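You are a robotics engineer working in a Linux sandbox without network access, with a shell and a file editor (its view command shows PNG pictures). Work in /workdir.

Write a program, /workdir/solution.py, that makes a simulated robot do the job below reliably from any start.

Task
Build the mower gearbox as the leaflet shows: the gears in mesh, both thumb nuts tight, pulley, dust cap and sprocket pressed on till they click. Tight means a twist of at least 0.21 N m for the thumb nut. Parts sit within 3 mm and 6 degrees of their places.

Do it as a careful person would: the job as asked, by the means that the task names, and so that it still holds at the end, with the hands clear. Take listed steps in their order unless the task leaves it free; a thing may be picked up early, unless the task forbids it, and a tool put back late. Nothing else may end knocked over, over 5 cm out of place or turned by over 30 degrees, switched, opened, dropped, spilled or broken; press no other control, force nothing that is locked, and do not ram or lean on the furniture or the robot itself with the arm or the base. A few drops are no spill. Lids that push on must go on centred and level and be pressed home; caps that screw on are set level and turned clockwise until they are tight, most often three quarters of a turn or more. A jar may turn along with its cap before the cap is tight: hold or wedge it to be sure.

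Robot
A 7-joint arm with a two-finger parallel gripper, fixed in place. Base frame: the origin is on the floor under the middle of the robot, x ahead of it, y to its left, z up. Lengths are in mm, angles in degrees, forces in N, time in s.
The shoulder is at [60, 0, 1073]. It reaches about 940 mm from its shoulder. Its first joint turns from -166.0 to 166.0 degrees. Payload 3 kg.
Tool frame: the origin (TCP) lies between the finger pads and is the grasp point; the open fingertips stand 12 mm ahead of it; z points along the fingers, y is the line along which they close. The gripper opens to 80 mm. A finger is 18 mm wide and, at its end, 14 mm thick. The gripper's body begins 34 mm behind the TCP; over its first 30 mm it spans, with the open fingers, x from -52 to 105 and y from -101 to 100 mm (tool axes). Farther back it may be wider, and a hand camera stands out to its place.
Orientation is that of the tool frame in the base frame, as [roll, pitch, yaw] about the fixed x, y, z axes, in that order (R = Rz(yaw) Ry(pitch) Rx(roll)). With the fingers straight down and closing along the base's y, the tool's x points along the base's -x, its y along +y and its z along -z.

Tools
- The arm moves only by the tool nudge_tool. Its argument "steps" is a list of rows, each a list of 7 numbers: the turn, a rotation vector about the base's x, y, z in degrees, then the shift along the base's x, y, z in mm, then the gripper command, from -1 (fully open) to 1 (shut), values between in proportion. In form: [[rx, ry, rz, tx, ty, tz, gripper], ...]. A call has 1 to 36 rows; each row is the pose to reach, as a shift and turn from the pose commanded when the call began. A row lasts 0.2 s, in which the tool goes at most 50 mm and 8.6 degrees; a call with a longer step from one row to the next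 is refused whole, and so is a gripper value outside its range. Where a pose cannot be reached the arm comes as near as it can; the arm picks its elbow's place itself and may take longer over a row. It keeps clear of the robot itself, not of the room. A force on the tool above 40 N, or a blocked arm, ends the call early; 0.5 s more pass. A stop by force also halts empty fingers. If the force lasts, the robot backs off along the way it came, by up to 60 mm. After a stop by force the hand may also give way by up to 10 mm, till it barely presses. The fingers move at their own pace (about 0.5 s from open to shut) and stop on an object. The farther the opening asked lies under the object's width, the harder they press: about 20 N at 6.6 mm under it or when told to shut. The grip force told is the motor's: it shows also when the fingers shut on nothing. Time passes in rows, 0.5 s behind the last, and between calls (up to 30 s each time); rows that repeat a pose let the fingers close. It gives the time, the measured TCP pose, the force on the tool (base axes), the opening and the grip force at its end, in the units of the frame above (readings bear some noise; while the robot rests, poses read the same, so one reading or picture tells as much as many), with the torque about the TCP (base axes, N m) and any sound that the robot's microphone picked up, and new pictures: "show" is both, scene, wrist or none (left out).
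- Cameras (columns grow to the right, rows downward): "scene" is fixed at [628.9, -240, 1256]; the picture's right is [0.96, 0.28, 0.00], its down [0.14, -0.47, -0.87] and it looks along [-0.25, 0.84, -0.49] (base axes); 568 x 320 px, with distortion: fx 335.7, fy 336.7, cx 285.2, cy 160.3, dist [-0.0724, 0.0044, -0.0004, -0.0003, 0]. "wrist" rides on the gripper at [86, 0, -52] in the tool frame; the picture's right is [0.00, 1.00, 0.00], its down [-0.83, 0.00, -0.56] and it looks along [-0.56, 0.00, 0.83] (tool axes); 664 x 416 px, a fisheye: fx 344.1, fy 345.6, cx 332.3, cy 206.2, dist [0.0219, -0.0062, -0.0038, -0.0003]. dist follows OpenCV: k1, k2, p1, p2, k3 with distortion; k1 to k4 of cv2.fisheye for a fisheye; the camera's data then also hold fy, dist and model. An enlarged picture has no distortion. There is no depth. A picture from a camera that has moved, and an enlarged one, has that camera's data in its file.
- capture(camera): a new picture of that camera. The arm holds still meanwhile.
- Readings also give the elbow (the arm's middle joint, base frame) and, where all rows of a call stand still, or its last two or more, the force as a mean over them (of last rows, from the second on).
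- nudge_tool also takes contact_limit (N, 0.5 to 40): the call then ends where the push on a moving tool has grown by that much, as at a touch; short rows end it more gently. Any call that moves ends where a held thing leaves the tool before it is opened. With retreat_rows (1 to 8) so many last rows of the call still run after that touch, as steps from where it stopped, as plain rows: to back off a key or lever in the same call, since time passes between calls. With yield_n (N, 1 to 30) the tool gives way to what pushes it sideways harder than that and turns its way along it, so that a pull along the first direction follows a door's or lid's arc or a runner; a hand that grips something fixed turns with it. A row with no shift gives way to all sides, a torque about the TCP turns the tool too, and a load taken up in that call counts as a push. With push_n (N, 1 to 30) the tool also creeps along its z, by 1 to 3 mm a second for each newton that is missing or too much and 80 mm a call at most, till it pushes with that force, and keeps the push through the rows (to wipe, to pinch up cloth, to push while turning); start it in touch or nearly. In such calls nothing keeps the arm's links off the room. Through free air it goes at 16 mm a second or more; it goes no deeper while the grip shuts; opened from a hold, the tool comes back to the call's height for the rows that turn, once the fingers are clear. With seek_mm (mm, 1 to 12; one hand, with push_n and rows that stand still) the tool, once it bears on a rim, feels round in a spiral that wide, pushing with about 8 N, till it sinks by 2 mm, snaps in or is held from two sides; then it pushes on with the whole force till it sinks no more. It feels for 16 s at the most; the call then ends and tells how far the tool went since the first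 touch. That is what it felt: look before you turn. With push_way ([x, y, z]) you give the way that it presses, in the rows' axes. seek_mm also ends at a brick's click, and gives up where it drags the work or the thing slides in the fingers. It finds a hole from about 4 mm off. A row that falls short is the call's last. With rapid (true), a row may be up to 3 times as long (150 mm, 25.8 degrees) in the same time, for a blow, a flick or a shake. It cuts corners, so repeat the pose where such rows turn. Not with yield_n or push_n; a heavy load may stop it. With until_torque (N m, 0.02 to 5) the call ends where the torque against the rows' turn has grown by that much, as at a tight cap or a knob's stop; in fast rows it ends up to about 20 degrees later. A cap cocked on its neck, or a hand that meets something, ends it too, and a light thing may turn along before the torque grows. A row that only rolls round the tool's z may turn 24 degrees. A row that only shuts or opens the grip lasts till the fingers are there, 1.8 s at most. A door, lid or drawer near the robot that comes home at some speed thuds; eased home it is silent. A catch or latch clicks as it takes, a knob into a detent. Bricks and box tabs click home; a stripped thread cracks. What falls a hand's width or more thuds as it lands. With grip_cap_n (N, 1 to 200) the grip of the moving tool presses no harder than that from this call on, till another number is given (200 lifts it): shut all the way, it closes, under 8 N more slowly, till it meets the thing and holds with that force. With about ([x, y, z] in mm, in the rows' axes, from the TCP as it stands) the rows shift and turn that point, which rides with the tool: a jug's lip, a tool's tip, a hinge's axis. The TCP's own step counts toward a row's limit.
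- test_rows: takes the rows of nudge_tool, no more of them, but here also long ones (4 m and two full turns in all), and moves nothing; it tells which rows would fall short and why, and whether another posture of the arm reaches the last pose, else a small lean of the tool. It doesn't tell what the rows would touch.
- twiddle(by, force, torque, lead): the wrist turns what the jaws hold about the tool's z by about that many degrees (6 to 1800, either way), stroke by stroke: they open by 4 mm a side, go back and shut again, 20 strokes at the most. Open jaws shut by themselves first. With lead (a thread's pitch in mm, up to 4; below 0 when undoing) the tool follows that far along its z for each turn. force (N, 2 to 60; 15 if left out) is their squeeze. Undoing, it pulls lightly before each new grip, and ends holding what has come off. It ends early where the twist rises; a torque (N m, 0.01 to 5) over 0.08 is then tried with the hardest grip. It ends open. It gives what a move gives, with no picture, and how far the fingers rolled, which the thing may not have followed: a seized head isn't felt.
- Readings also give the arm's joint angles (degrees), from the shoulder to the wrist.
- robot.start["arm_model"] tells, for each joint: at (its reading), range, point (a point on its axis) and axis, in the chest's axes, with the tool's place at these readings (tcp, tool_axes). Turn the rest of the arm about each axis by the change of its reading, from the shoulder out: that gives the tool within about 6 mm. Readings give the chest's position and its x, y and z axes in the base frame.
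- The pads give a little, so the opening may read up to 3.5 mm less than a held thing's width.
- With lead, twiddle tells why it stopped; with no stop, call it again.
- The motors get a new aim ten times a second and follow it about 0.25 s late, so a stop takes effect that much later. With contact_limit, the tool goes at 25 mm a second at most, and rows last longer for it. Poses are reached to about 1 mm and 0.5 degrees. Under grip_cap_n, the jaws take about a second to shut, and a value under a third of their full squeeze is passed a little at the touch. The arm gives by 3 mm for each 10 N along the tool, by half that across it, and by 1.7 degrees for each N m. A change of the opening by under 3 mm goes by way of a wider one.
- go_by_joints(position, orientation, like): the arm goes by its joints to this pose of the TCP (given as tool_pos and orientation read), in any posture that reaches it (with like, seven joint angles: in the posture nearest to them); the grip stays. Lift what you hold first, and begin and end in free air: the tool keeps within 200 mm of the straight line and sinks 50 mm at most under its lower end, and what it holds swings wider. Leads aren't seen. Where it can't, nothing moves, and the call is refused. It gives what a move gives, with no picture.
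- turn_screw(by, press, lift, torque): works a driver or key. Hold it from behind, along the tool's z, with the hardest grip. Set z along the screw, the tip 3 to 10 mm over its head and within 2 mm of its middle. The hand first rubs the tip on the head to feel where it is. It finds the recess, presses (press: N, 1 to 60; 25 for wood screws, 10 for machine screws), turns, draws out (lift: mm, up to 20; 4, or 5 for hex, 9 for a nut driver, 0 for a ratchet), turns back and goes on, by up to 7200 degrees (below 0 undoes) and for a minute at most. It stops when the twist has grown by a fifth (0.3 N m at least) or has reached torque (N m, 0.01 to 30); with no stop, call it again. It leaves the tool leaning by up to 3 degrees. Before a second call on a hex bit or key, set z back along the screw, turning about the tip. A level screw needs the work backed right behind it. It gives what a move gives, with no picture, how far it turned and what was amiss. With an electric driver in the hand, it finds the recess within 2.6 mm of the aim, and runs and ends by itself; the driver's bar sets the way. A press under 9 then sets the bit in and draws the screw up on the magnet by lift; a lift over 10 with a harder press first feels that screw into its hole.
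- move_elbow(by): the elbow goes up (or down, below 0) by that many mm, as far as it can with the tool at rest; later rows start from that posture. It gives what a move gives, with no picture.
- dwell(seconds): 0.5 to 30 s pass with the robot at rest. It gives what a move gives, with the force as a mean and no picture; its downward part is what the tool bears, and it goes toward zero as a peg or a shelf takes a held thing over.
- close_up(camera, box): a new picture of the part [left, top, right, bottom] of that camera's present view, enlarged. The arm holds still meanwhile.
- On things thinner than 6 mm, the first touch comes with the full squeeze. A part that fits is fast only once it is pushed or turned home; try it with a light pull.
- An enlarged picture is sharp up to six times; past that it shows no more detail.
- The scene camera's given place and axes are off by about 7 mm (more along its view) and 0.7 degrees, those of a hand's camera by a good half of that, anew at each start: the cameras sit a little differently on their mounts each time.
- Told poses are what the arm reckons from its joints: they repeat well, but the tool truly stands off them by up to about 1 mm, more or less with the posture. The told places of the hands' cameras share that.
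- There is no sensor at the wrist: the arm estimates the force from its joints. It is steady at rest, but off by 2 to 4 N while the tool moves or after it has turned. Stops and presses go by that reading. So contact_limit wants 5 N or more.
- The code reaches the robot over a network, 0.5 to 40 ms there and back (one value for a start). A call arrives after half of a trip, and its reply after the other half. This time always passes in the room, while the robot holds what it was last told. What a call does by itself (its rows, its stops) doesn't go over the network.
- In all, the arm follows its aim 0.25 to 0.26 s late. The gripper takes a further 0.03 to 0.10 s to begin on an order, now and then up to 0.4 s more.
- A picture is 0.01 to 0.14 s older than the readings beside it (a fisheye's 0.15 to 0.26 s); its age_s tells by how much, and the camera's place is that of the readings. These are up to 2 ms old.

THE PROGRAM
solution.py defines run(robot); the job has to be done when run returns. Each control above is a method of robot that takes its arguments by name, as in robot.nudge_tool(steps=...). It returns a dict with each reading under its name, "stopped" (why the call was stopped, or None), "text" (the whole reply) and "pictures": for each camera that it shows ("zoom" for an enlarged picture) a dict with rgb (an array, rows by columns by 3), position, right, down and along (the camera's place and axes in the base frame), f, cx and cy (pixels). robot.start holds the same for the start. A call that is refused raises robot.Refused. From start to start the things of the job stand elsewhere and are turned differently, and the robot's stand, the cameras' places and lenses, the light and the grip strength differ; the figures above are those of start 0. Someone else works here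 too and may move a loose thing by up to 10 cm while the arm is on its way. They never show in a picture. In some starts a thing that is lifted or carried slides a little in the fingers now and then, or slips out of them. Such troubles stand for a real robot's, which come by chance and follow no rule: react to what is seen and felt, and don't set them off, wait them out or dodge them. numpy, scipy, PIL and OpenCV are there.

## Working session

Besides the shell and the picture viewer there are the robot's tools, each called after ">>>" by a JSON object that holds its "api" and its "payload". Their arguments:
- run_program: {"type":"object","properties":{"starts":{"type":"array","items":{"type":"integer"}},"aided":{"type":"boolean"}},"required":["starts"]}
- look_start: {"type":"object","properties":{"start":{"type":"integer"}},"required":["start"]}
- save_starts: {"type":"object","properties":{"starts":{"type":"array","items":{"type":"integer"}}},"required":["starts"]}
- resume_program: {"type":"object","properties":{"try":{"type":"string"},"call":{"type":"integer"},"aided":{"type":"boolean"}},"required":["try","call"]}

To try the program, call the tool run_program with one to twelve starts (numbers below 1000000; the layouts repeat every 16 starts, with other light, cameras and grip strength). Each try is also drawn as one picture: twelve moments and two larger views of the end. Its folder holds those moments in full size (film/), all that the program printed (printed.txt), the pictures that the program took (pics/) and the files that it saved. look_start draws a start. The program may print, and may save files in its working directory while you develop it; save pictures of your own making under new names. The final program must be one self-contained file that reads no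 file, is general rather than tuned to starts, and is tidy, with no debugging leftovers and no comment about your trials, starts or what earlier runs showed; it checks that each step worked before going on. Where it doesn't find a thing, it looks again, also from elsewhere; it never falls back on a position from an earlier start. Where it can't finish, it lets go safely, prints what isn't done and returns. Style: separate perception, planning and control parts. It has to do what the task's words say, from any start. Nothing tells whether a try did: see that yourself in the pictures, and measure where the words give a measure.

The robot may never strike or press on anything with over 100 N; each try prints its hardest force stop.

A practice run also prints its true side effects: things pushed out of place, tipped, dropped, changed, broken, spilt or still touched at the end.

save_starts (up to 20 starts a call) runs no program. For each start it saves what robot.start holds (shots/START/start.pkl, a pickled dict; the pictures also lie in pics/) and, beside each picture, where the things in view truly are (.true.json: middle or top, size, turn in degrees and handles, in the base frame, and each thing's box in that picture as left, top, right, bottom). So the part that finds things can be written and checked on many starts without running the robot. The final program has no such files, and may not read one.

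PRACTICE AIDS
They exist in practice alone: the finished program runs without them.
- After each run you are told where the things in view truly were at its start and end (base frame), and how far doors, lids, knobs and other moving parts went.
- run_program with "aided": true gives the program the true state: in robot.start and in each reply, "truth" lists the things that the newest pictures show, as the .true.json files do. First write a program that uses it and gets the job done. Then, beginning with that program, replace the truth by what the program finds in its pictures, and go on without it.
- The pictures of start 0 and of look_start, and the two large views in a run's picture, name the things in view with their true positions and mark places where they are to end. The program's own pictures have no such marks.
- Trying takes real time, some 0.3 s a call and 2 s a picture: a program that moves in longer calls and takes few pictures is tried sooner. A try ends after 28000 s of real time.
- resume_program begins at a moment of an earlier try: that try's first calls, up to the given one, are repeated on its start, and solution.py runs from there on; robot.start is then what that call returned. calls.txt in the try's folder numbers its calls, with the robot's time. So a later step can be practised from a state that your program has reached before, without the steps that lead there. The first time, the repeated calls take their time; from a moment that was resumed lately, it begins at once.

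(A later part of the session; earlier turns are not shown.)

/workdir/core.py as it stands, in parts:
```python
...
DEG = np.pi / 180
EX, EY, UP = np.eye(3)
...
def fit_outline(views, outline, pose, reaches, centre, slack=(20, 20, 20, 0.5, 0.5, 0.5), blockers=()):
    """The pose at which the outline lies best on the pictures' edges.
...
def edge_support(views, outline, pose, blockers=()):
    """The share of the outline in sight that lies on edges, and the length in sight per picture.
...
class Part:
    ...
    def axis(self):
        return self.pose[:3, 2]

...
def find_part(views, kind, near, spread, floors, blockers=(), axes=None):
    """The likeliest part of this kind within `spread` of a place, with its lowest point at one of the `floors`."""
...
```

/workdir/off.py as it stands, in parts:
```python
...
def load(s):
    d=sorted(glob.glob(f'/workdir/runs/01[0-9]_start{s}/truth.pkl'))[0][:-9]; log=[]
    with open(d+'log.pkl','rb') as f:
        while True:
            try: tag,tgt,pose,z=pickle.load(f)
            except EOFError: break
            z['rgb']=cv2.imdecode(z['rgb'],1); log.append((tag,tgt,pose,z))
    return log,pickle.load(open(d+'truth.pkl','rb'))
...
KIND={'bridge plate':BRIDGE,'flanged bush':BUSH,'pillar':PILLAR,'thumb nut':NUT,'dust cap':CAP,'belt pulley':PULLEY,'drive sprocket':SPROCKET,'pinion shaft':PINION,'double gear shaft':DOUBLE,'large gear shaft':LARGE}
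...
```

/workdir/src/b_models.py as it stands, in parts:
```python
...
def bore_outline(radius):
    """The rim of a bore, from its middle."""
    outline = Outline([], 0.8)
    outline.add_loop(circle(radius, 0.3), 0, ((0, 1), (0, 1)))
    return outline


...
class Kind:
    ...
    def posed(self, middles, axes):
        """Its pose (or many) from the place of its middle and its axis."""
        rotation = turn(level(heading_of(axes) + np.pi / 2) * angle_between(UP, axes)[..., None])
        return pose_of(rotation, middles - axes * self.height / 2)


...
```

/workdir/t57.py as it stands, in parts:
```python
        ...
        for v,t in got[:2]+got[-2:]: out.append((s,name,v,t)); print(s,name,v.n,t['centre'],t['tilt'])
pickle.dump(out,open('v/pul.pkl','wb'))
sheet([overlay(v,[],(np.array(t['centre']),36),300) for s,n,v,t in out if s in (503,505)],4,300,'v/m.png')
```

```bash
cd /workdir; cat src/c2_edges.py | sed -n 1,201p; cat src/c4_survey.py | sed -n 60,154p; sed -n 150,300p src/b_models.py; cat off.py | head -70
```

```text
TONE_WEIGHTS = np.float32([1, 2.2, 2.2])


@dataclass
class Matches:
    """Outline points in sight, the way across the edge at each, how far off an edge lies and how clear it is."""

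    points: np.ndarray
    across: np.ndarray
    offset: np.ndarray
    clarity: np.ndarray
    grain: float

    def support(self, tolerance=0.35):
        return self.clarity * np.exp(-0.5 * (self.offset / max(tolerance, self.grain)) ** 2)


def match_edges(view, outline, pose, reach, blockers=()):
    """Looks up to `reach` to both sides of the outline for an edge that runs the same way."""
    points, along, in_sight = outline.seen_from(carry(inverse(pose), view.eye)[None])
    points, along = carry(pose, points[0]), along @ pose[:3, :3].T
    rays = unit(points - view.eye)
    keep = in_sight[0] & (np.linalg.norm(np.cross(rays, along), axis=1) > 0.3)
    keep[keep] = view.shows(points[keep], blockers)
    points, across = points[keep], unit(np.cross(rays, along)[keep])
    grain = abs(view.grain_at(pose[:3, 3]))
    if not keep.any():
        return Matches(points, across, np.zeros(0), np.zeros(0), grain)
    step = max(0.7 * grain, reach / 7)
    offsets = np.arange(-9, 10) * step
    pixels = view.project(points)
    outward, onward = (np.float32(view.project(points + step * way) - pixels)
                       for way in (across, 1.5 * np.cross(across, rays[keep])))
    samples = np.float32(pixels)[:, None] + outward[:, None] * np.arange(-9, 10, dtype=np.float32)[:, None]
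    tones = view.tones(np.stack([samples + k * onward[:, None] for k in (-1, 0, 1)]), 0.6 * step / grain)
    mean = (tones[0] + tones[1] + tones[2]) / 3
    rise, drift = (mean[:, 2:] - mean[:, :-2]) ** 2 @ TONE_WEIGHTS, (tones[2] - tones[0])[:, 1:-1] ** 2 @ TONE_WEIGHTS
    strength = np.sqrt(np.maximum(rise - drift, 0))
    before, middle, after = strength[:, :-2], strength[:, 1:-1], strength[:, 2:]
    clarity = (middle > before) * (middle >= after) * middle ** 2 / (middle ** 2 + 0.05 ** 2)
    places = offsets[2:-2] + step * 0.5 * (after - before) / np.maximum(2 * middle - before - after, 1e-6)
    best = np.argmax(clarity * np.sqrt(middle) * np.exp(-2 * (offsets[2:-2] / reach) ** 2), axis=1)
    rows = np.arange(len(points))
    return Matches(points, across, places[rows, best].clip(-10 * step, 10 * step), clarity[rows, best], grain)


def fit_outline(views, outline, pose, reaches, centre, slack=(20, 20, 20, 0.5, 0.5, 0.5), blockers=()):
    """The pose at which the outline lies best on the pictures' edges.

    `slack` is how far the given pose may be off along, and about, its own axes through `centre`.
    """
    stiffness = np.diag(1 / np.square(slack))
    moved = np.zeros(6)
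    for reach in reaches:
        found = [match_edges(view, outline, pose, reach, blockers) for view in views]
        points = carry(inverse(pose), np.vstack([m.points for m in found])) - centre
        across = np.vstack([m.across for m in found]) @ pose[:3, :3]
        offset, clarity = np.hstack([m.offset for m in found]), np.hstack([m.clarity for m in found])
        rows, change = np.c_[across, np.cross(points, across)], np.zeros(6)
        for width in (reach / 2, reach / 3, reach / 4):
            weighted = rows.T * clarity / (1 + ((offset - rows @ change) / width) ** 2) ** 2
            change = np.linalg.solve(weighted @ rows + stiffness, weighted @ offset - stiffness @ moved)
        moved += change
        pose = pose @ shifted(turned(np.eye(4), change[3:], centre), change[:3])
    return pose


def edge_support(views, outline, pose, blockers=()):
    """The share of the outline in sight that lies on edges, and the length in sight per picture.

    The directions of the edges count about alike, so that a straight line does not pass for a part.
    """
    hits, counts = [], []
    for view in views:
        found = match_edges(view, outline, pose, 0.9, blockers)
        groups = (heading_of(found.across @ view.camera[:3, :3]) % np.pi * 6 / np.pi).astype(int) % 6
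        hits.append(np.bincount(groups, found.support(), 6))
        counts.append(np.bincount(groups, minlength=6))
    hits, counts = np.array(hits), np.array(counts)
    weights = np.minimum(counts, counts.mean(1, keepdims=True) * 0.6)
    share = (hits / np.maximum(counts, 1) * weights).sum() / max(weights.sum(), 12)
    return share, weights.sum() / 0.6 * outline.pitch / len(views)


class Patch:
    """What a view shows round a point, as maps of how near an edge of each direction lies."""

    DIRECTIONS = 8

    def __init__(self, view, centre, radius, grain):
        self.view, self.centre, self.grain = view, centre, grain
        self.depth = np.linalg.norm(centre - view.eye)
        ray = unit(centre - view.eye)
        right = unit(np.cross(view.camera[:3, 1], ray))
        self.axes = np.array([right, np.cross(ray, right), ray])
        self.half = int(radius / grain) + 2
        steps = np.arange(-2 * self.half, 2 * self.half + 1) * grain / 2
        plane = centre + steps[:, None] * self.axes[0] + steps[:, None, None] * self.axes[1]
        tones = view.tones(view.project(plane), 0.3 * grain / view.grain_at(centre))
        dx, dy = (cv2.Sobel(tones, -1, *order, scale=1 / 4) for order in ((1, 0), (0, 1)))
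        cosine, sine = (dx * dx - dy * dy) @ TONE_WEIGHTS, 2 * (dx * dy) @ TONE_WEIGHTS
        square, block = np.hypot(cosine, sine) + 1e-9, np.ones((3, 3))
        strength = np.sqrt(square)
        clarity = strength / (strength + 0.08) * ramp(strength / cv2.dilate(strength, block), 0.5, 0.9)
        clarity *= cv2.erode(np.float32(view.covers(plane)), block, iterations=2)
        angles = np.arange(self.DIRECTIONS, dtype=np.float32) * 2 * np.pi / self.DIRECTIONS
        maps = [clarity * np.maximum((cosine * np.cos(angle) + sine * np.sin(angle)) / square, 0) ** 2
                for angle in angles]
        maps = np.array([cv2.GaussianBlur(cv2.dilate(one, block), (0, 0), 1)[::2, ::2] for one in maps])
        self.maps = maps - 0.5 * maps.mean(0)

    def cells(self, points):
        """Where points fall, in cells from the middle."""
        rays = (points - self.view.eye) @ self.axes.T
        return rays[..., :2] / rays[..., 2:] * self.depth / self.grain

    def agreement(self, outline, poses, shifts):
        """For each pose and each shift of it: how well the outline in sight lies on edges."""
        points, along, in_sight = outline.seen_from(carry(inverse(poses), self.view.eye))
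        points = carry(poses, points)
        cells = self.cells(points)
        way = self.cells(points + along @ np.swapaxes(poses[:, :3, :3], 1, 2)) - cells
        in_sight &= np.linalg.norm(way, axis=-1) * self.grain > 0.3
        bins = np.round((heading_of(way) / np.pi + 0.5) * self.DIRECTIONS).astype(int) % self.DIRECTIONS
        slid = np.round(self.cells(self.centre + shifts)).astype(int)
        span = np.abs(slid).max()
        windows = np.lib.stride_tricks.sliding_window_view(
            np.pad(self.maps, ((0, 0), (span, span), (span, span))), (2 * span + 1,) * 2, (1, 2))
        cells = np.clip(np.round(cells).astype(int) + self.half, 0, 2 * self.half)
        sums = [windows[b[s], c[s, 1], c[s, 0]].sum(0) / (s.sum() + 10) for b, c, s in zip(bins, cells, in_sight)]
        return np.array(sums)[:, slid[:, 1] + span, slid[:, 0] + span]


def shift_grid(spread, step, heights=(0,)):
    """Level shifts, `step` apart and up to `spread` long, at each of these heights."""
    axis = np.arange(-int(spread / step), int(spread / step) + 1) * step
    shifts = np.stack(np.meshgrid(axis, axis, heights), -1).reshape(-1, 3)
    return shifts[np.hypot(shifts[:, 0], shifts[:, 1]) <= spread + step / 2]


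def search_outline(views, outline, poses, shifts, centre, size, grain):
    """Each pose with the shift that suits it best, and how well that suits."""
    radius = size + np.linalg.norm(shifts, axis=1).max() + np.ptp(poses[:, 2, 3]) / 4
    patches = [Patch(view, centre, radius, grain) for view in views]
    best, merit = [], []
    for some in np.array_split(poses, len(poses) // 100 + 1):
        total = sum(patch.agreement(outline, some, shifts) for patch in patches) / len(patches)
        best.append(shifted(some, shifts[total.argmax(1)]))
        merit.append(total.max(1))
    return np.concatenate(best), np.concatenate(merit)


def calibrate(views, bench, spread):
    """From views of the gearbox's base: the hand camera's true pose in its told one, the bench frame, and the support.

    The given frame may be off by `spread`; the fit is begun at several heights.
    """
    def supported(mount, frame):
        corrected = [replace(view, camera=view.camera @ mount) for view in views]
        return mount, frame, edge_support(corrected, BASE_FINE, frame)[0]

    rises = np.linspace(-0.7, 0.7, 3 + 2 * int(spread / 15)) * spread
    fits = [supported(*fit_mount(views, shifted(bench, rise * UP), spread)) for rise in rises]
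    return max(fits, key=lambda fit: fit[2])


def fit_mount(views, bench, spread):
    """The camera's correction and the bench frame with which the base's outline lies best on the edges."""
    headings = bench @ pose_of(turn(np.outer(np.arange(-5, 6) * DEG, UP)))
    centre = carry(bench, BASE_TOP * UP)
    starts = []
    for view in views:
        poses, merit = search_outline([view], BASE_ROUGH, headings, shift_grid(spread, 1.5), centre, 135, 1.8)
        starts.append(fit_outline([view], BASE_FINE, poses[merit.argmax()], (3, 3, 2, 2, 1.2), BASE_TOP * UP,
                                  (5, 5, 5, 0.01, 0.01, 0.02)))

    def unpack(state):
        return (pose_of(turn(state[:3] / 300), state[3:6]),
                turned(shifted(bench, state[6:9]), UP * state[9] / 100, centre))

    def misses(state):
        mount, frame = unpack(state)
        gaps = [weight * np.sum(normals * carry(inverse(view.camera @ mount) @ frame, points), axis=1)
                for view, points, normals, weight in planes]
        return np.hstack([*gaps, state[:6] / 20])

    state = np.zeros(10)
    for reach in (1.5, 1.0):
        planes = []
        for view, pose in zip(views, starts):
            m = match_edges(view, BASE_FINE, pose, reach)
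            rays = m.points + m.offset[:, None] * m.across - view.eye
            normals = unit(np.cross(rays, np.cross(m.across, rays))) @ view.camera[:3, :3]
            planes.append((view, carry(inverse(pose), m.points), normals, m.support(0.6)))
        state = optimize.least_squares(misses, state).x
        state = optimize.least_squares(misses, state, loss="cauchy", f_scale=0.4).x
        mount, frame = unpack(state)
        starts = [view.camera @ inverse(view.camera @ mount) @ frame for view in views]
    return unpack(state)
    """The pose of the middle of the leaflet's foot, or None where it does not stand by the board."""
    pitch, half = 4.0, 240
    grid = plan_grid((-700, 700), (-100, 560), pitch, TABLE_Z)
    paper = palette.plan(views, placed_grid(bench, grid))["paper"] * (grid[..., 1] > 110)
    best, found = 0.25, None
    for heading in np.arange(-30, 31) * DEG:
        x, y, _ = np.moveaxis(plan_grid((-half, half), (-half, half), pitch) @ turn(heading * UP), -1, 0)
        inside = (abs(x) < LEAFLET_WIDTH / 2) & (y > 0) & (y < 28)
        before = (abs(x) < LEAFLET_WIDTH / 2 + 24) & (abs(y) < 28) & ~inside
        pattern = inside / inside.sum() - before / before.sum()
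        match = cv2.matchTemplate(np.float32(paper), np.float32(pattern), cv2.TM_CCORR)
        _, value, _, (column, row) = cv2.minMaxLoc(match)
        if value > best:
            best, found = value, bench @ pose_of(turn(heading * UP), grid[row, column] + (half, half, 0))
    return found


def belt_end(views, bench, palette):
    """The sign of x at the end of the base that bears the yellow label."""
    grid = plan_grid((-100, 100), (-40, 40), 2.0, 8)
    colours = palette.plan(views, placed_grid(bench, grid))
    label = (colours["yellow"] + colours["brass"]) * (abs(grid[..., 1]) > 22)
    return 1.0 if (label * grid[..., 0]).sum() > 0 else -1.0


def colour_spots(views, scene, palette):
    """The places where missing parts may lie, strongest first, each as (colour, place)."""
    pitch = 3.0
    grid = plan_grid(*WORK_AREA, pitch)
    points = placed_grid(scene.bench, grid)
    points[..., 2] = scene.floor_under(points) + 12
    shares = palette.plan(views, points)
    shares["grey"] *= ramp(grid[..., 1], TABLE_EDGE_Y - 9, TABLE_EDGE_Y + 9)
    weights = np.where(points[..., 2] > scene.bench[2, 3] + 19, 0.5, 1)
    spots = []
    for colour in sorted({kind.colour for kind in scene.missing()}):
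        explained = np.min([solid.distance(points - 6 * UP) for solid in scene.known_things(colour)], axis=0) < 9
        blur = {"yellow": 14, "green": 40}.get(colour, 7) / pitch
        density = ndimage.gaussian_filter(shares[colour] * weights * ~explained, blur)
        peaks = (density == ndimage.maximum_filter(density, 9)) & (density > 0.12)
        spots += [(value, colour, place) for value, place in zip(density[peaks], points[peaks])]
    return [spot[1:] for spot in sorted(spots, key=lambda spot: -spot[0])]


def best_views(views, place, radius, count=3):
    """A few views that show a place whole, sharply and from different sides."""
    corners = place + radius * np.vstack([np.eye(3), -np.eye(3)[:2]])
    rated = [(view.shows(corners).mean() ** 3 / view.grain_at(place), view) for view in views if view.covers(place)]
    chosen = []
    while rated and len(chosen) < count:
        rated.sort(key=lambda pair: pair[0] * min(
            [angle_between(pair[1].eye - place, view.eye - place) for view in chosen] + [0.6]))
        chosen.append(rated.pop()[1])
    return chosen


def recognise(views, scene, palette, kinds, near, axes=None):
    """The part, of one of these kinds, that best explains what the views show near a place; or None."""
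    screens = scene.screens(near)
    floors = [scene.floors_at(near, max(30, 0.8 * kind.size)) for kind in kinds]
    found = [find_part(views, kind, near, 6 + 0.6 * kind.size, heights, screens, axes)
             for kind, heights in zip(kinds, floors)]
    found = [part for part in found if part and part.plausible
             and not part.overlaps(screens) and palette.likeness(views, part) > 0.2]
    return max(found, key=lambda part: part.evidence, default=None)


def find_loose_parts(views, scene, palette, spots):
    """The missing parts that the views show at these spots: first those that stand, then those that lie or lean."""
    wanted, found = scene.missing(), []
    for axes, allowance in ((np.array([UP, -UP]), 40), (None, 14)):
        for colour, place in spots:
            sure = [part for part in found if part.support > 0.6]
            kinds = [kind for kind in STOCK
                     if kind.colour == colour and sum(part.kind is kind for part in sure) < wanted.count(kind)]
            explained = any(part.kind.colour == colour and part.distance(place) < 8 for part in sure + scene.loose)
            if explained or not kinds or not allowance:
                continue
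            some = best_views(views, place, 90 if BRIDGE in kinds else 30)
            if len(some) > 1:
                allowance -= 1
                part = recognise(some, scene, palette, kinds, place, axes)
                found = best_of(found + [part] * bool(part), wanted, scene.loose)
    return found


def best_of(parts, wanted, known):
    """The best attested of these parts that do not overlap and are not more than are wanted."""
    kept = []
    for part in sorted(parts, key=lambda part: -part.evidence):
        spare = sum(other.kind is part.kind for other in kept) < wanted.count(part.kind)
        if spare and not any(part.overlaps(other.solids) or other.overlaps(part.solids) for other in kept + known
                             if np.linalg.norm(part.middle - other.middle) < part.kind.size + other.kind.size):
            kept.append(part)
    return kept
FINGER_REACH = 12.0
WRIST_BACK = 207.0

HAND_BODY = [
    Solid.box((-22, 22), (-103, 103), (-60, -34)),
    Solid.box((-32, 32), (-104, 104), (-112, -60)),
    Solid.box((-53, -25), (-17, 17), (-86, -42)),
    Solid(pose_of(turn(-CAMERA_SLANT * EY), (94, 0, -63)), np.array([15.0, 16, 13])),
    Solid.cylinder(48, (-250, -112)),
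]
ROBOT_COLUMN = Solid.cylinder(120, (0, 1100), (50, 0))


def finger_solids(opening):
    """Both fingers, in the tool frame."""
    steps = [(14, 9.5, (-5, FINGER_REACH)), (20, 10, (-14, -5)), (27, 11, (-34, -14))]
    return [Solid.box((-wide, wide), sorted([side * opening / 2, side * (opening / 2 + thick)]), z)
            for side in (-1, 1) for thick, wide, z in steps]


# The bench frame: its origin is on the board under the middle of the gearbox's base,
# x runs from the BELT end to the CHAIN end and y away from the bridge plate's rests.
TABLE_Z = -14.0
TABLE_EDGE_Y = -255.0
BOARD = Solid.box((-360, 360), (-205, 105), (TABLE_Z, 0))
BASE_TOP = 22.0
CHAMFER = 1.0       # the edges of the castings show this far under their faces
STUD_TOP = 82.0
SHAFT_TOP = 98.0
THREAD_PITCH = 1.5
BORE_XS = (-45.0, 0.0, 45.0)
STUD_XS = (-100.0, 100.0)
BRIDGE_REST = np.array([0.0, -150, 12])
LOW_FIXTURES = 13.5     # no rail, nest or block stands higher
BASE_SOLIDS = [Solid.box((-128, 128), (-41, 41), (0, 8)), Solid.box((-118, 118), (-22, 22), (8, BASE_TOP))] + [
    Solid.cylinder(5, (BASE_TOP, STUD_TOP), (x, 0)) for x in STUD_XS]
FIXTURES = [BOARD, *BASE_SOLIDS, Solid.box((-96, 96), (-51, 51), (0, 7)), Solid.box((-138, 138), (-24, 24), (0, 7))]
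FIXTURES += [Solid.box((x - 15, x + 15), (-100, -70), (0, 4)) for x in range(-140, 141, 56)]
FIXTURES += [Solid.box((x - 4, x + 4), (-172, -128), (0, 12)) for x in (-72, 72)]
FIXTURES += [Solid.box((x - 16, x + 16), (y - 16, y + 16), (0, 13)) for x, y in ((-200, 30), (-280, 10), (-245, -90))]


def base_outline(pitch):
    """The flange, the block, the bores and the studs of the gearbox's base."""
    outline = Outline(BASE_SOLIDS, pitch)
    outline.add_loop(rounded_rectangle(128, 41, 14), 8)
    outline.add_loop(rounded_rectangle(118, 22, 12), BASE_TOP)
    outline.pitch = pitch / 2
    for x in BORE_XS:
        outline.add_loop(circle(9.25, 0.3) + (x, 0), BASE_TOP, ((0, 1), (0, 1)))
    for x in STUD_XS:
        outline.add_turned([(0, BASE_TOP, 0), (5, BASE_TOP, 0), (5, STUD_TOP, 1), (0, STUD_TOP, 0)], True, (x, 0))
    return outline


def peg_outline(radius, length):
    """A round peg, from the middle of its top."""
    outline = Outline([Solid.cylinder(radius, (-length, 0))], 0.8)
    outline.add_turned([(0, -length, 0), (radius, -length, 0), (radius, 0, radius / 5), (0, 0, 0)], True)
    outline.creases = outline.creases[outline.creases[:, 0, 2] > -length]
    return outline


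def bore_outline(radius):
    """The rim of a bore, from its middle."""
    outline = Outline([], 0.8)
    outline.add_loop(circle(radius, 0.3), 0, ((0, 1), (0, 1)))
    return outline


BASE_ROUGH, BASE_FINE = base_outline(4.0), base_outline(2.5)
BORE, STUD, SHAFT_END = bore_outline(9.25), peg_outline(5, 10), peg_outline(6, 16)


@dataclass
class Gear:
    """A ring of teeth; `flank` is half a tooth as (radius, half its width) from root to tip."""

    teeth: int
    flank: list
    z: tuple
    phase: float = 0.0

    @property
    def period(self):
        return 2 * np.pi / self.teeth

    def polygon(self):
        radius, half = np.array(self.flank, float).T
        radii, angles = np.r_[radius, radius[::-1]], np.r_[-half / radius, (half / radius)[::-1]]
        return np.vstack([radii[:, None] * level(angles + self.phase + k * self.period)[:, :2]
                          for k in range(self.teeth)])


@dataclass(eq=False)
class Kind:
    """A kind of part. Its z points up as it sits in the gearbox, from its foot.

    `grips` are the bands by which it may be held: (width, lowest z, highest z).
    """

    name: str
    colour: str
    solids: list
    rough: Outline
    fine: Outline
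    grips: list
    gears: list = ()
    ends_alike: bool = False

    def __post_init__(self):
        self.round = self.solids[0].round
        self.weight_z = np.average([s.pose[2, 3] for s in self.solids], weights=[s.half.prod() for s in self.solids])
        self.rims = np.array([(s.half[0], s.pose[2, 3] + side * s.half[2]) for s in self.solids for side in (-1, 1)])
        self.radius, self.height = self.rims.max(0)
        self.middle = UP * self.height / 2
        self.size = np.hypot(self.radius, self.height / 2)
        self.period = max((gear.period for gear in self.gears), default=0.0)
        self.skin = np.vstack([solid.skin(4.0) for solid in self.solids])

    def distance(self, points):
        return np.min([solid.distance(points) for solid in self.solids], axis=0)

    def depth(self, axes):
        """How far its lowest point lies under its middle when its axis points these ways."""
        rise = np.asarray(axes)[..., 2:].clip(-1, 1)
        return (self.rims[:, 0] * np.sqrt(1 - rise ** 2) - (self.rims[:, 1] - self.height / 2) * rise).max(-1)

    def posed(self, middles, axes):
        """Its pose (or many) from the place of its middle and its axis."""
        rotation = turn(level(heading_of(axes) + np.pi / 2) * angle_between(UP, axes)[..., None])
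        return pose_of(rotation, middles - axes * self.height / 2)


def turned_kind(name, colour, profile, grips, gears=(), ends_alike=False):
    """A kind of round part, from its profile as `Outline.add_turned` takes it."""
    cores = [Solid.cylinder(min(r0, r1), (z0, z1)) for (r0, z0, _), (r1, z1, _) in zip(profile, profile[1:]) if z1 > z0]
    pitch = 2.8 if gears else 1.8
    rough, fine = Outline(cores, pitch), Outline(cores, pitch * 0.6)
    roots = [gear.flank[0][0] for gear in gears]
    rough.add_turned(profile, False, skip=roots)
    fine.add_turned(profile, True, skip=roots)
    for gear in gears:
        rough.add_knurl(gear.flank[2][0], gear.z)
        fine.add_loop(gear.polygon(), gear.z[0], ((0, -1), (0, -1)))
        fine.add_loop(gear.polygon(), gear.z[1], ((0, 1), (0, 1)))
    wheels = [Solid.cylinder(gear.flank[-1][0], gear.z) for gear in gears]
    return Kind(name, colour, cores + wheels, rough, fine, grips, gears, ends_alike)


def bridge_kind():
from core import *
import pickle,json,time,glob
exec(open('/workdir/devlib.py').read())
np.set_printoptions(suppress=True,precision=2,linewidth=200)
def undist(p):
    K=np.array([[p['f'],0,p['cx']],[0,p['fy'],p['cy']],[0,0,1]]); h,w=p['rgb'].shape[:2]; p=dict(p)
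    if p['model']=='fisheye':
        N=np.array([[220,0,332],[0,220,208],[0,0,1.]]); m=cv2.fisheye.initUndistortRectifyMap(K,p['dist'],np.eye(3),N,(w,h),cv2.CV_32FC1)
    else:
        N=K.copy(); N[1,1]=N[0,0]; m=cv2.initUndistortRectifyMap(K,p['dist'],np.eye(3),N,(w,h),cv2.CV_32FC1)
    p.update(rgb=cv2.remap(p['rgb'],*m,cv2.INTER_LINEAR),f=N[0,0],cx=N[0,2],cy=N[1,2]); return View.of(p)
def true_bench(s):
    th=[t for c in ('scene','wrist') for t in json.load(open(f'/workdir/shots/{s%16}/pics/000_{c}.true.json'))['things']]
    b=[t for t in th if t['name']=='bridge plate'][0]; R=turn(UP*b['yaw']*DEG); o=np.array(b['centre'])+150*R[:,1]; o[2]=754
    return pose_of(R,o)

def load(s):
    d=sorted(glob.glob(f'/workdir/runs/01[0-9]_start{s}/truth.pkl'))[0][:-9]; log=[]
    with open(d+'log.pkl','rb') as f:
        while True:
            try: tag,tgt,pose,z=pickle.load(f)
            except EOFError: break
            z['rgb']=cv2.imdecode(z['rgb'],1); log.append((tag,tgt,pose,z))
    return log,pickle.load(open(d+'truth.pkl','rb'))
def sheet(ims,cols,size,out):
    ims=[cv2.resize(i[:,:,::-1],(size,size*i.shape[0]//i.shape[1]),interpolation=cv2.INTER_AREA) for i in ims]
    while len(ims)%cols: ims.append(ims[0]*0)
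    cv2.imwrite(out,np.vstack([np.hstack(ims[i:i+cols]) for i in range(0,len(ims),cols)]))
def views_of(log,H=np.eye(4)):
    out=[]
    for tag,tgt,pose,z in log:
        v=View.of(z,[s.moved(pose) for s in finger_solids(80)] if tag!='scene' else [])
        if tag!='scene': v.camera=v.camera@H
        v.tag=tag; v.tgt=tgt; out.append(v)
    return out
def overlay(view,items,crop=None,size=664,col=(255,0,255)):
    """items: (outline,pose); crop=(centre,radius)"""
    im=view.rgb; A=np.eye(3)[:2]*size/im.shape[1]
    if crop is not None:
        c=view.project(crop[0]); r=crop[1]/view.grain_at(crop[0]); k=size/2/r; A=np.array([[k,0,size/2-k*c[0]],[0,k,size/2-k*c[1]]])
    im=cv2.warpAffine(im,A,(size,size),flags=cv2.INTER_CUBIC)
    for o,p in items:
        pts,al,s=o.seen_from(carry(inverse(p),view.eye)[None]); u=view.project(carry(p,pts[0][s[0]]))@A[:,:2].T+A[:,2]
        for x in u: cv2.circle(im,(int(x[0]*16),int(x[1]*16)),14,col,-1,cv2.LINE_AA,4)
    return im
STARTS=[1,2,3,7,8,10,12,13]
KIND={'bridge plate':BRIDGE,'flanged bush':BUSH,'pillar':PILLAR,'thumb nut':NUT,'dust cap':CAP,'belt pulley':PULLEY,'drive sprocket':SPROCKET,'pinion shaft':PINION,'double gear shaft':DOUBLE,'large gear shaft':LARGE}
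def softened(v,s): return cv2.GaussianBlur(v.rgb,(0,0),s)
def survey(run):
    d=pickle.load(open(glob.glob(f'/workdir/runs/{run}*/survey.pkl')[0],'rb'))
    V=[View(cv2.imdecode(r,1),c,l,[Solid(p,h) for p,h in f]) for r,c,l,f in d['views']]
    return V,d['bench'],d['mount']
def truth_of(s):
    th={}
    for c in ('scene','wrist'):
        for t in json.load(open(f'/workdir/shots/{s%16}/pics/000_{c}.true.json'))['things']: th[(t['name'],tuple(t['centre']))]=t
    return list(th.values())
def state(run,name):
    b=state0(run,name); b.scene.__dict__.setdefault("failed_picks",[]); return b
def state0(run,name):
    return unpack(pickle.load(open(glob.glob(f'/workdir/runs/{run}{"" if "start" in run else "*"}/state_{name}.pkl')[0],'rb'))[1])
def run_views(run):
    out=[]
    with open(glob.glob(f'/workdir/runs/{run}{"" if "start" in run else "*"}/views.pkl')[0],'rb') as f:
        while True:
            try: d=pickle.load(f)
            except EOFError: return out
            v=View(cv2.imdecode(d['jpg'],1),d['camera'],d['lens'],[Solid(p,h) for p,h in d['fingers']])
            v.truth=d.get('truth'); v.n,v.tag,v.tool,v.target,v.held=d['n'],d['tag'],d['tool'],d['target'],unpack(d['held']); out.append(v)
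def show_scene(S):
```

```bash
cd /workdir; cat > t58.py <<'EOF'
from off import *
out=pickle.load(open('v/pul.pkl','rb'))
def bore_support(views,pose,r):
    o=bore_outline(r)
    p=fit_outline(views,o,pose,(1.2,0.9),np.zeros(3),(0.4,0.4,0.4,1e-4,1e-4,1e-4))
    return edge_support(views,o,p)
for i in range(0,len(out),2):
    s,name,v,t=out[i]; views=[v,out[i+1][2]]; kind=KIND[name]
    part=find_part(views,kind,np.array(t['centre']),8,np.array([t['centre'][2]-10+k for k in (-1,0,1)]),(),np.array([UP,-UP]))
    if part is None: print(s,name,'none'); continue
    up=part.axis*np.sign(part.axis[2])
    face=kind.posed(part.middle+up*kind.height,up)
    print(s,name,'true tilt',t['tilt'],'seen',round(part.tilt/DEG),round(part.support,2),[np.round(bore_support(views,face,r),2) for r in (6.2,6.6,7.0)])
EOF
OMP_NUM_THREADS=1 timeout 200 python3 t58.py; sed -n 330,340p src/b_models.py; grep -n "def add_turned" -A32 src/b_models.py; grep -n "def grounded" -A14 src/c5_scene.py; awk 'length>120{print FILENAME": "FNR": "$0}' src/*.py
```

```text
503 belt pulley true tilt 0 seen 1 0.74 [array([ 0.05, 38.4 ]), array([ 0.05, 40.8 ]), array([ 0.05, 43.2 ])]
503 belt pulley true tilt 180 seen 0 0.81 [array([ 0.7, 38.4]), array([ 0.51, 40.8 ]), array([ 0.71, 43.2 ])]
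505 belt pulley true tilt 0 seen 0 0.79 [array([ 0.02, 38.4 ]), array([ 0.02, 40.8 ]), array([ 0.02, 43.2 ])]
505 belt pulley true tilt 180 seen 0 0.8 [array([ 0.71, 38.4 ]), array([ 0.51, 40.8 ]), array([ 0.69, 43.2 ])]
511 belt pulley true tilt 172 seen 8 0.76 [array([ 0.62, 38.4 ]), array([ 0.63, 40.8 ]), array([ 0.72, 43.2 ])]
511 belt pulley true tilt 180 seen 0 0.74 [array([ 0.71, 38.4 ]), array([ 0.66, 40.8 ]), array([ 0.67, 43.2 ])]
502 belt pulley true tilt 0 seen 0 0.83 [array([ 0.03, 38.4 ]), array([ 0.03, 40.8 ]), array([ 0.04, 43.2 ])]
502 belt pulley true tilt 0 seen 0 0.83 [array([ 0.03, 38.4 ]), array([ 0.03, 40.8 ]), array([ 0.04, 43.2 ])]
502 drive sprocket true tilt 0 seen 1 0.64 [array([ 0.12, 38.4 ]), array([ 0.14, 40.8 ]), array([ 0.13, 43.2 ])]
502 drive sprocket true tilt 0 seen 0 0.6 [array([ 0.15, 38.4 ]), array([ 0.16, 40.8 ]), array([ 0.16, 43.2 ])]
    grips=[(20, 0, 40)], ends_alike=True)
NUT = turned_kind(
    "thumb nut", "grey",
    [(5.4, 0, 0.8), (9, 0, 0.6), (9, 7, 0), (14, 7, 1), (14, 20, 1), (5.4, 20, 0.9)],
    grips=[(28, 7, 20)])
CAP = turned_kind(
    "dust cap", "red",
    [(0, 16, 0), (6.2, 16, 0), (6.2, 0, 0.8), (10, 0, 0.6), (10, 15, 0), (9, 16, 0), (10, 17, 0), (10, 20, 1),
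     (0, 20, 0)],
    grips=[(20, 0, 20)])
PULLEY = turned_kind(
108:    def add_turned(self, profile, chamfers, at=(0, 0), skip=()):
109-        """A turned body from its corners (radius, height, chamfer), from the foot up the outside."""
110-        corners = []
111-        for before, (r, z, cut), after in zip(profile[-1:] + profile[:-1], profile, profile[1:] + profile[:1]):
112-            ways = [unit(np.subtract(other[:2], (r, z))) for other in (before, after)]
113-            corners += [(r, z) + cut * way for way in ways] if cut and chamfers else [np.array([r, z], float)]
114-        for before, corner, after in zip(corners[-1:] + corners[:-1], corners, corners[1:] + corners[:1]):
115-            if corner[0] == 0 or corner[0] in skip:
116-                continue
117-            ways = [unit(corner - before), unit(after - corner)]
118-            self.add_loop(circle(corner[0], 0.3) + at, corner[1], [(way[1], -way[0]) for way in ways])
119-            if ways[1][1] > 0.999 and after[1] - corner[1] > 3:
120-                count = int(np.ceil((after[1] - corner[1]) / self.pitch))
121-                heights = corner[1] + (np.arange(count) + 0.5) * (after[1] - corner[1]) / count
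122-                self.walls = np.vstack([self.walls] + [(*at, corner[0], z, side) for z in heights for side in (-1, 1)])
123-
124-    def seen_from(self, eyes):
125-        """For each eye (in the thing's frame): the points, their directions and which are in sight."""
126-        eyes = eyes[:, None]
127-        places, along, one, other = np.moveaxis(self.creases, 1, 0)
128-        toward = eyes - places
129-        facing = np.maximum((toward * one).sum(-1), (toward * other).sum(-1)) > 0
130-        centres = np.c_[self.walls[:, :2], self.walls[:, 3]]
131-        offset = eyes - centres
132-        ratio = self.walls[:, 2] / np.maximum(np.hypot(offset[..., 0], offset[..., 1]), 1e-6)
133-        bearings = heading_of(offset) + self.walls[:, 4] * np.arccos(ratio.clip(0, 1))
134-        flanks = centres + self.walls[:, 2:3] * level(bearings)
135-        points = np.concatenate([np.broadcast_to(places, toward.shape), flanks], 1)
136-        directions = np.vstack([along, np.tile(UP, (len(centres), 1))])
137-        in_sight = np.concatenate([facing, ratio < 0.5], 1) & ~hidden(points, eyes, self.solids)
138-        return points, directions, in_sight
139-
140-
38:    def grounded(self, part):
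39-        """The pose of a part that was seen a little over or under what it lies on, set right."""
40-        points = carry(part.pose, part.kind.skin)
41-        gap = (points[:, 2] - self.floor_under(points)).min()
42-        return shifted(part.pose, -gap * UP) if abs(gap) < 2 else part.pose
43-
44-    def known_things(self, colour):
45-        """The solids that account for this colour."""
46-        base = {"green": BASE_SOLIDS[:2], "grey": BASE_SOLIDS[2:]}.get(colour, [])
47-        solids = [solid.moved(self.bench) for solid in base + FENCES]
48-        solids += [solid for part in self.fitted + self.loose if part.kind.colour == colour for solid in part.solids]
49-        return solids if self.leaflet is None else solids + [LEAFLET.moved(self.leaflet)]
50-
51-    def blockers(self, without=None):
52-        """The base, the leaflet and all that is fitted."""
src/d3_grasps.py: 60:             grasps.append(Grasp(inverse(lying) @ pose @ pose_of(position=middle * EY), 2 * np.ceil(width / 2), 0.0, cost,
src/d3_grasps.py: 231:         poses = (self.part.pose @ spins_of(kind)[:, None] @ np.array([grasp.pose for grasp in grasps])).reshape(-1, 4, 4)
src/d3_grasps.py: 239:         return min((pair for pair in onward if pair[1]), key=lambda pair: pair[0].cost + pair[1].cost, default=[None])[0]
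src/d3_grasps.py: 265:         return Transfer(grasp, pick, Stand(place, angles[0], pick.opening, cost), resting, list(way)) if cost < 99 else None
```

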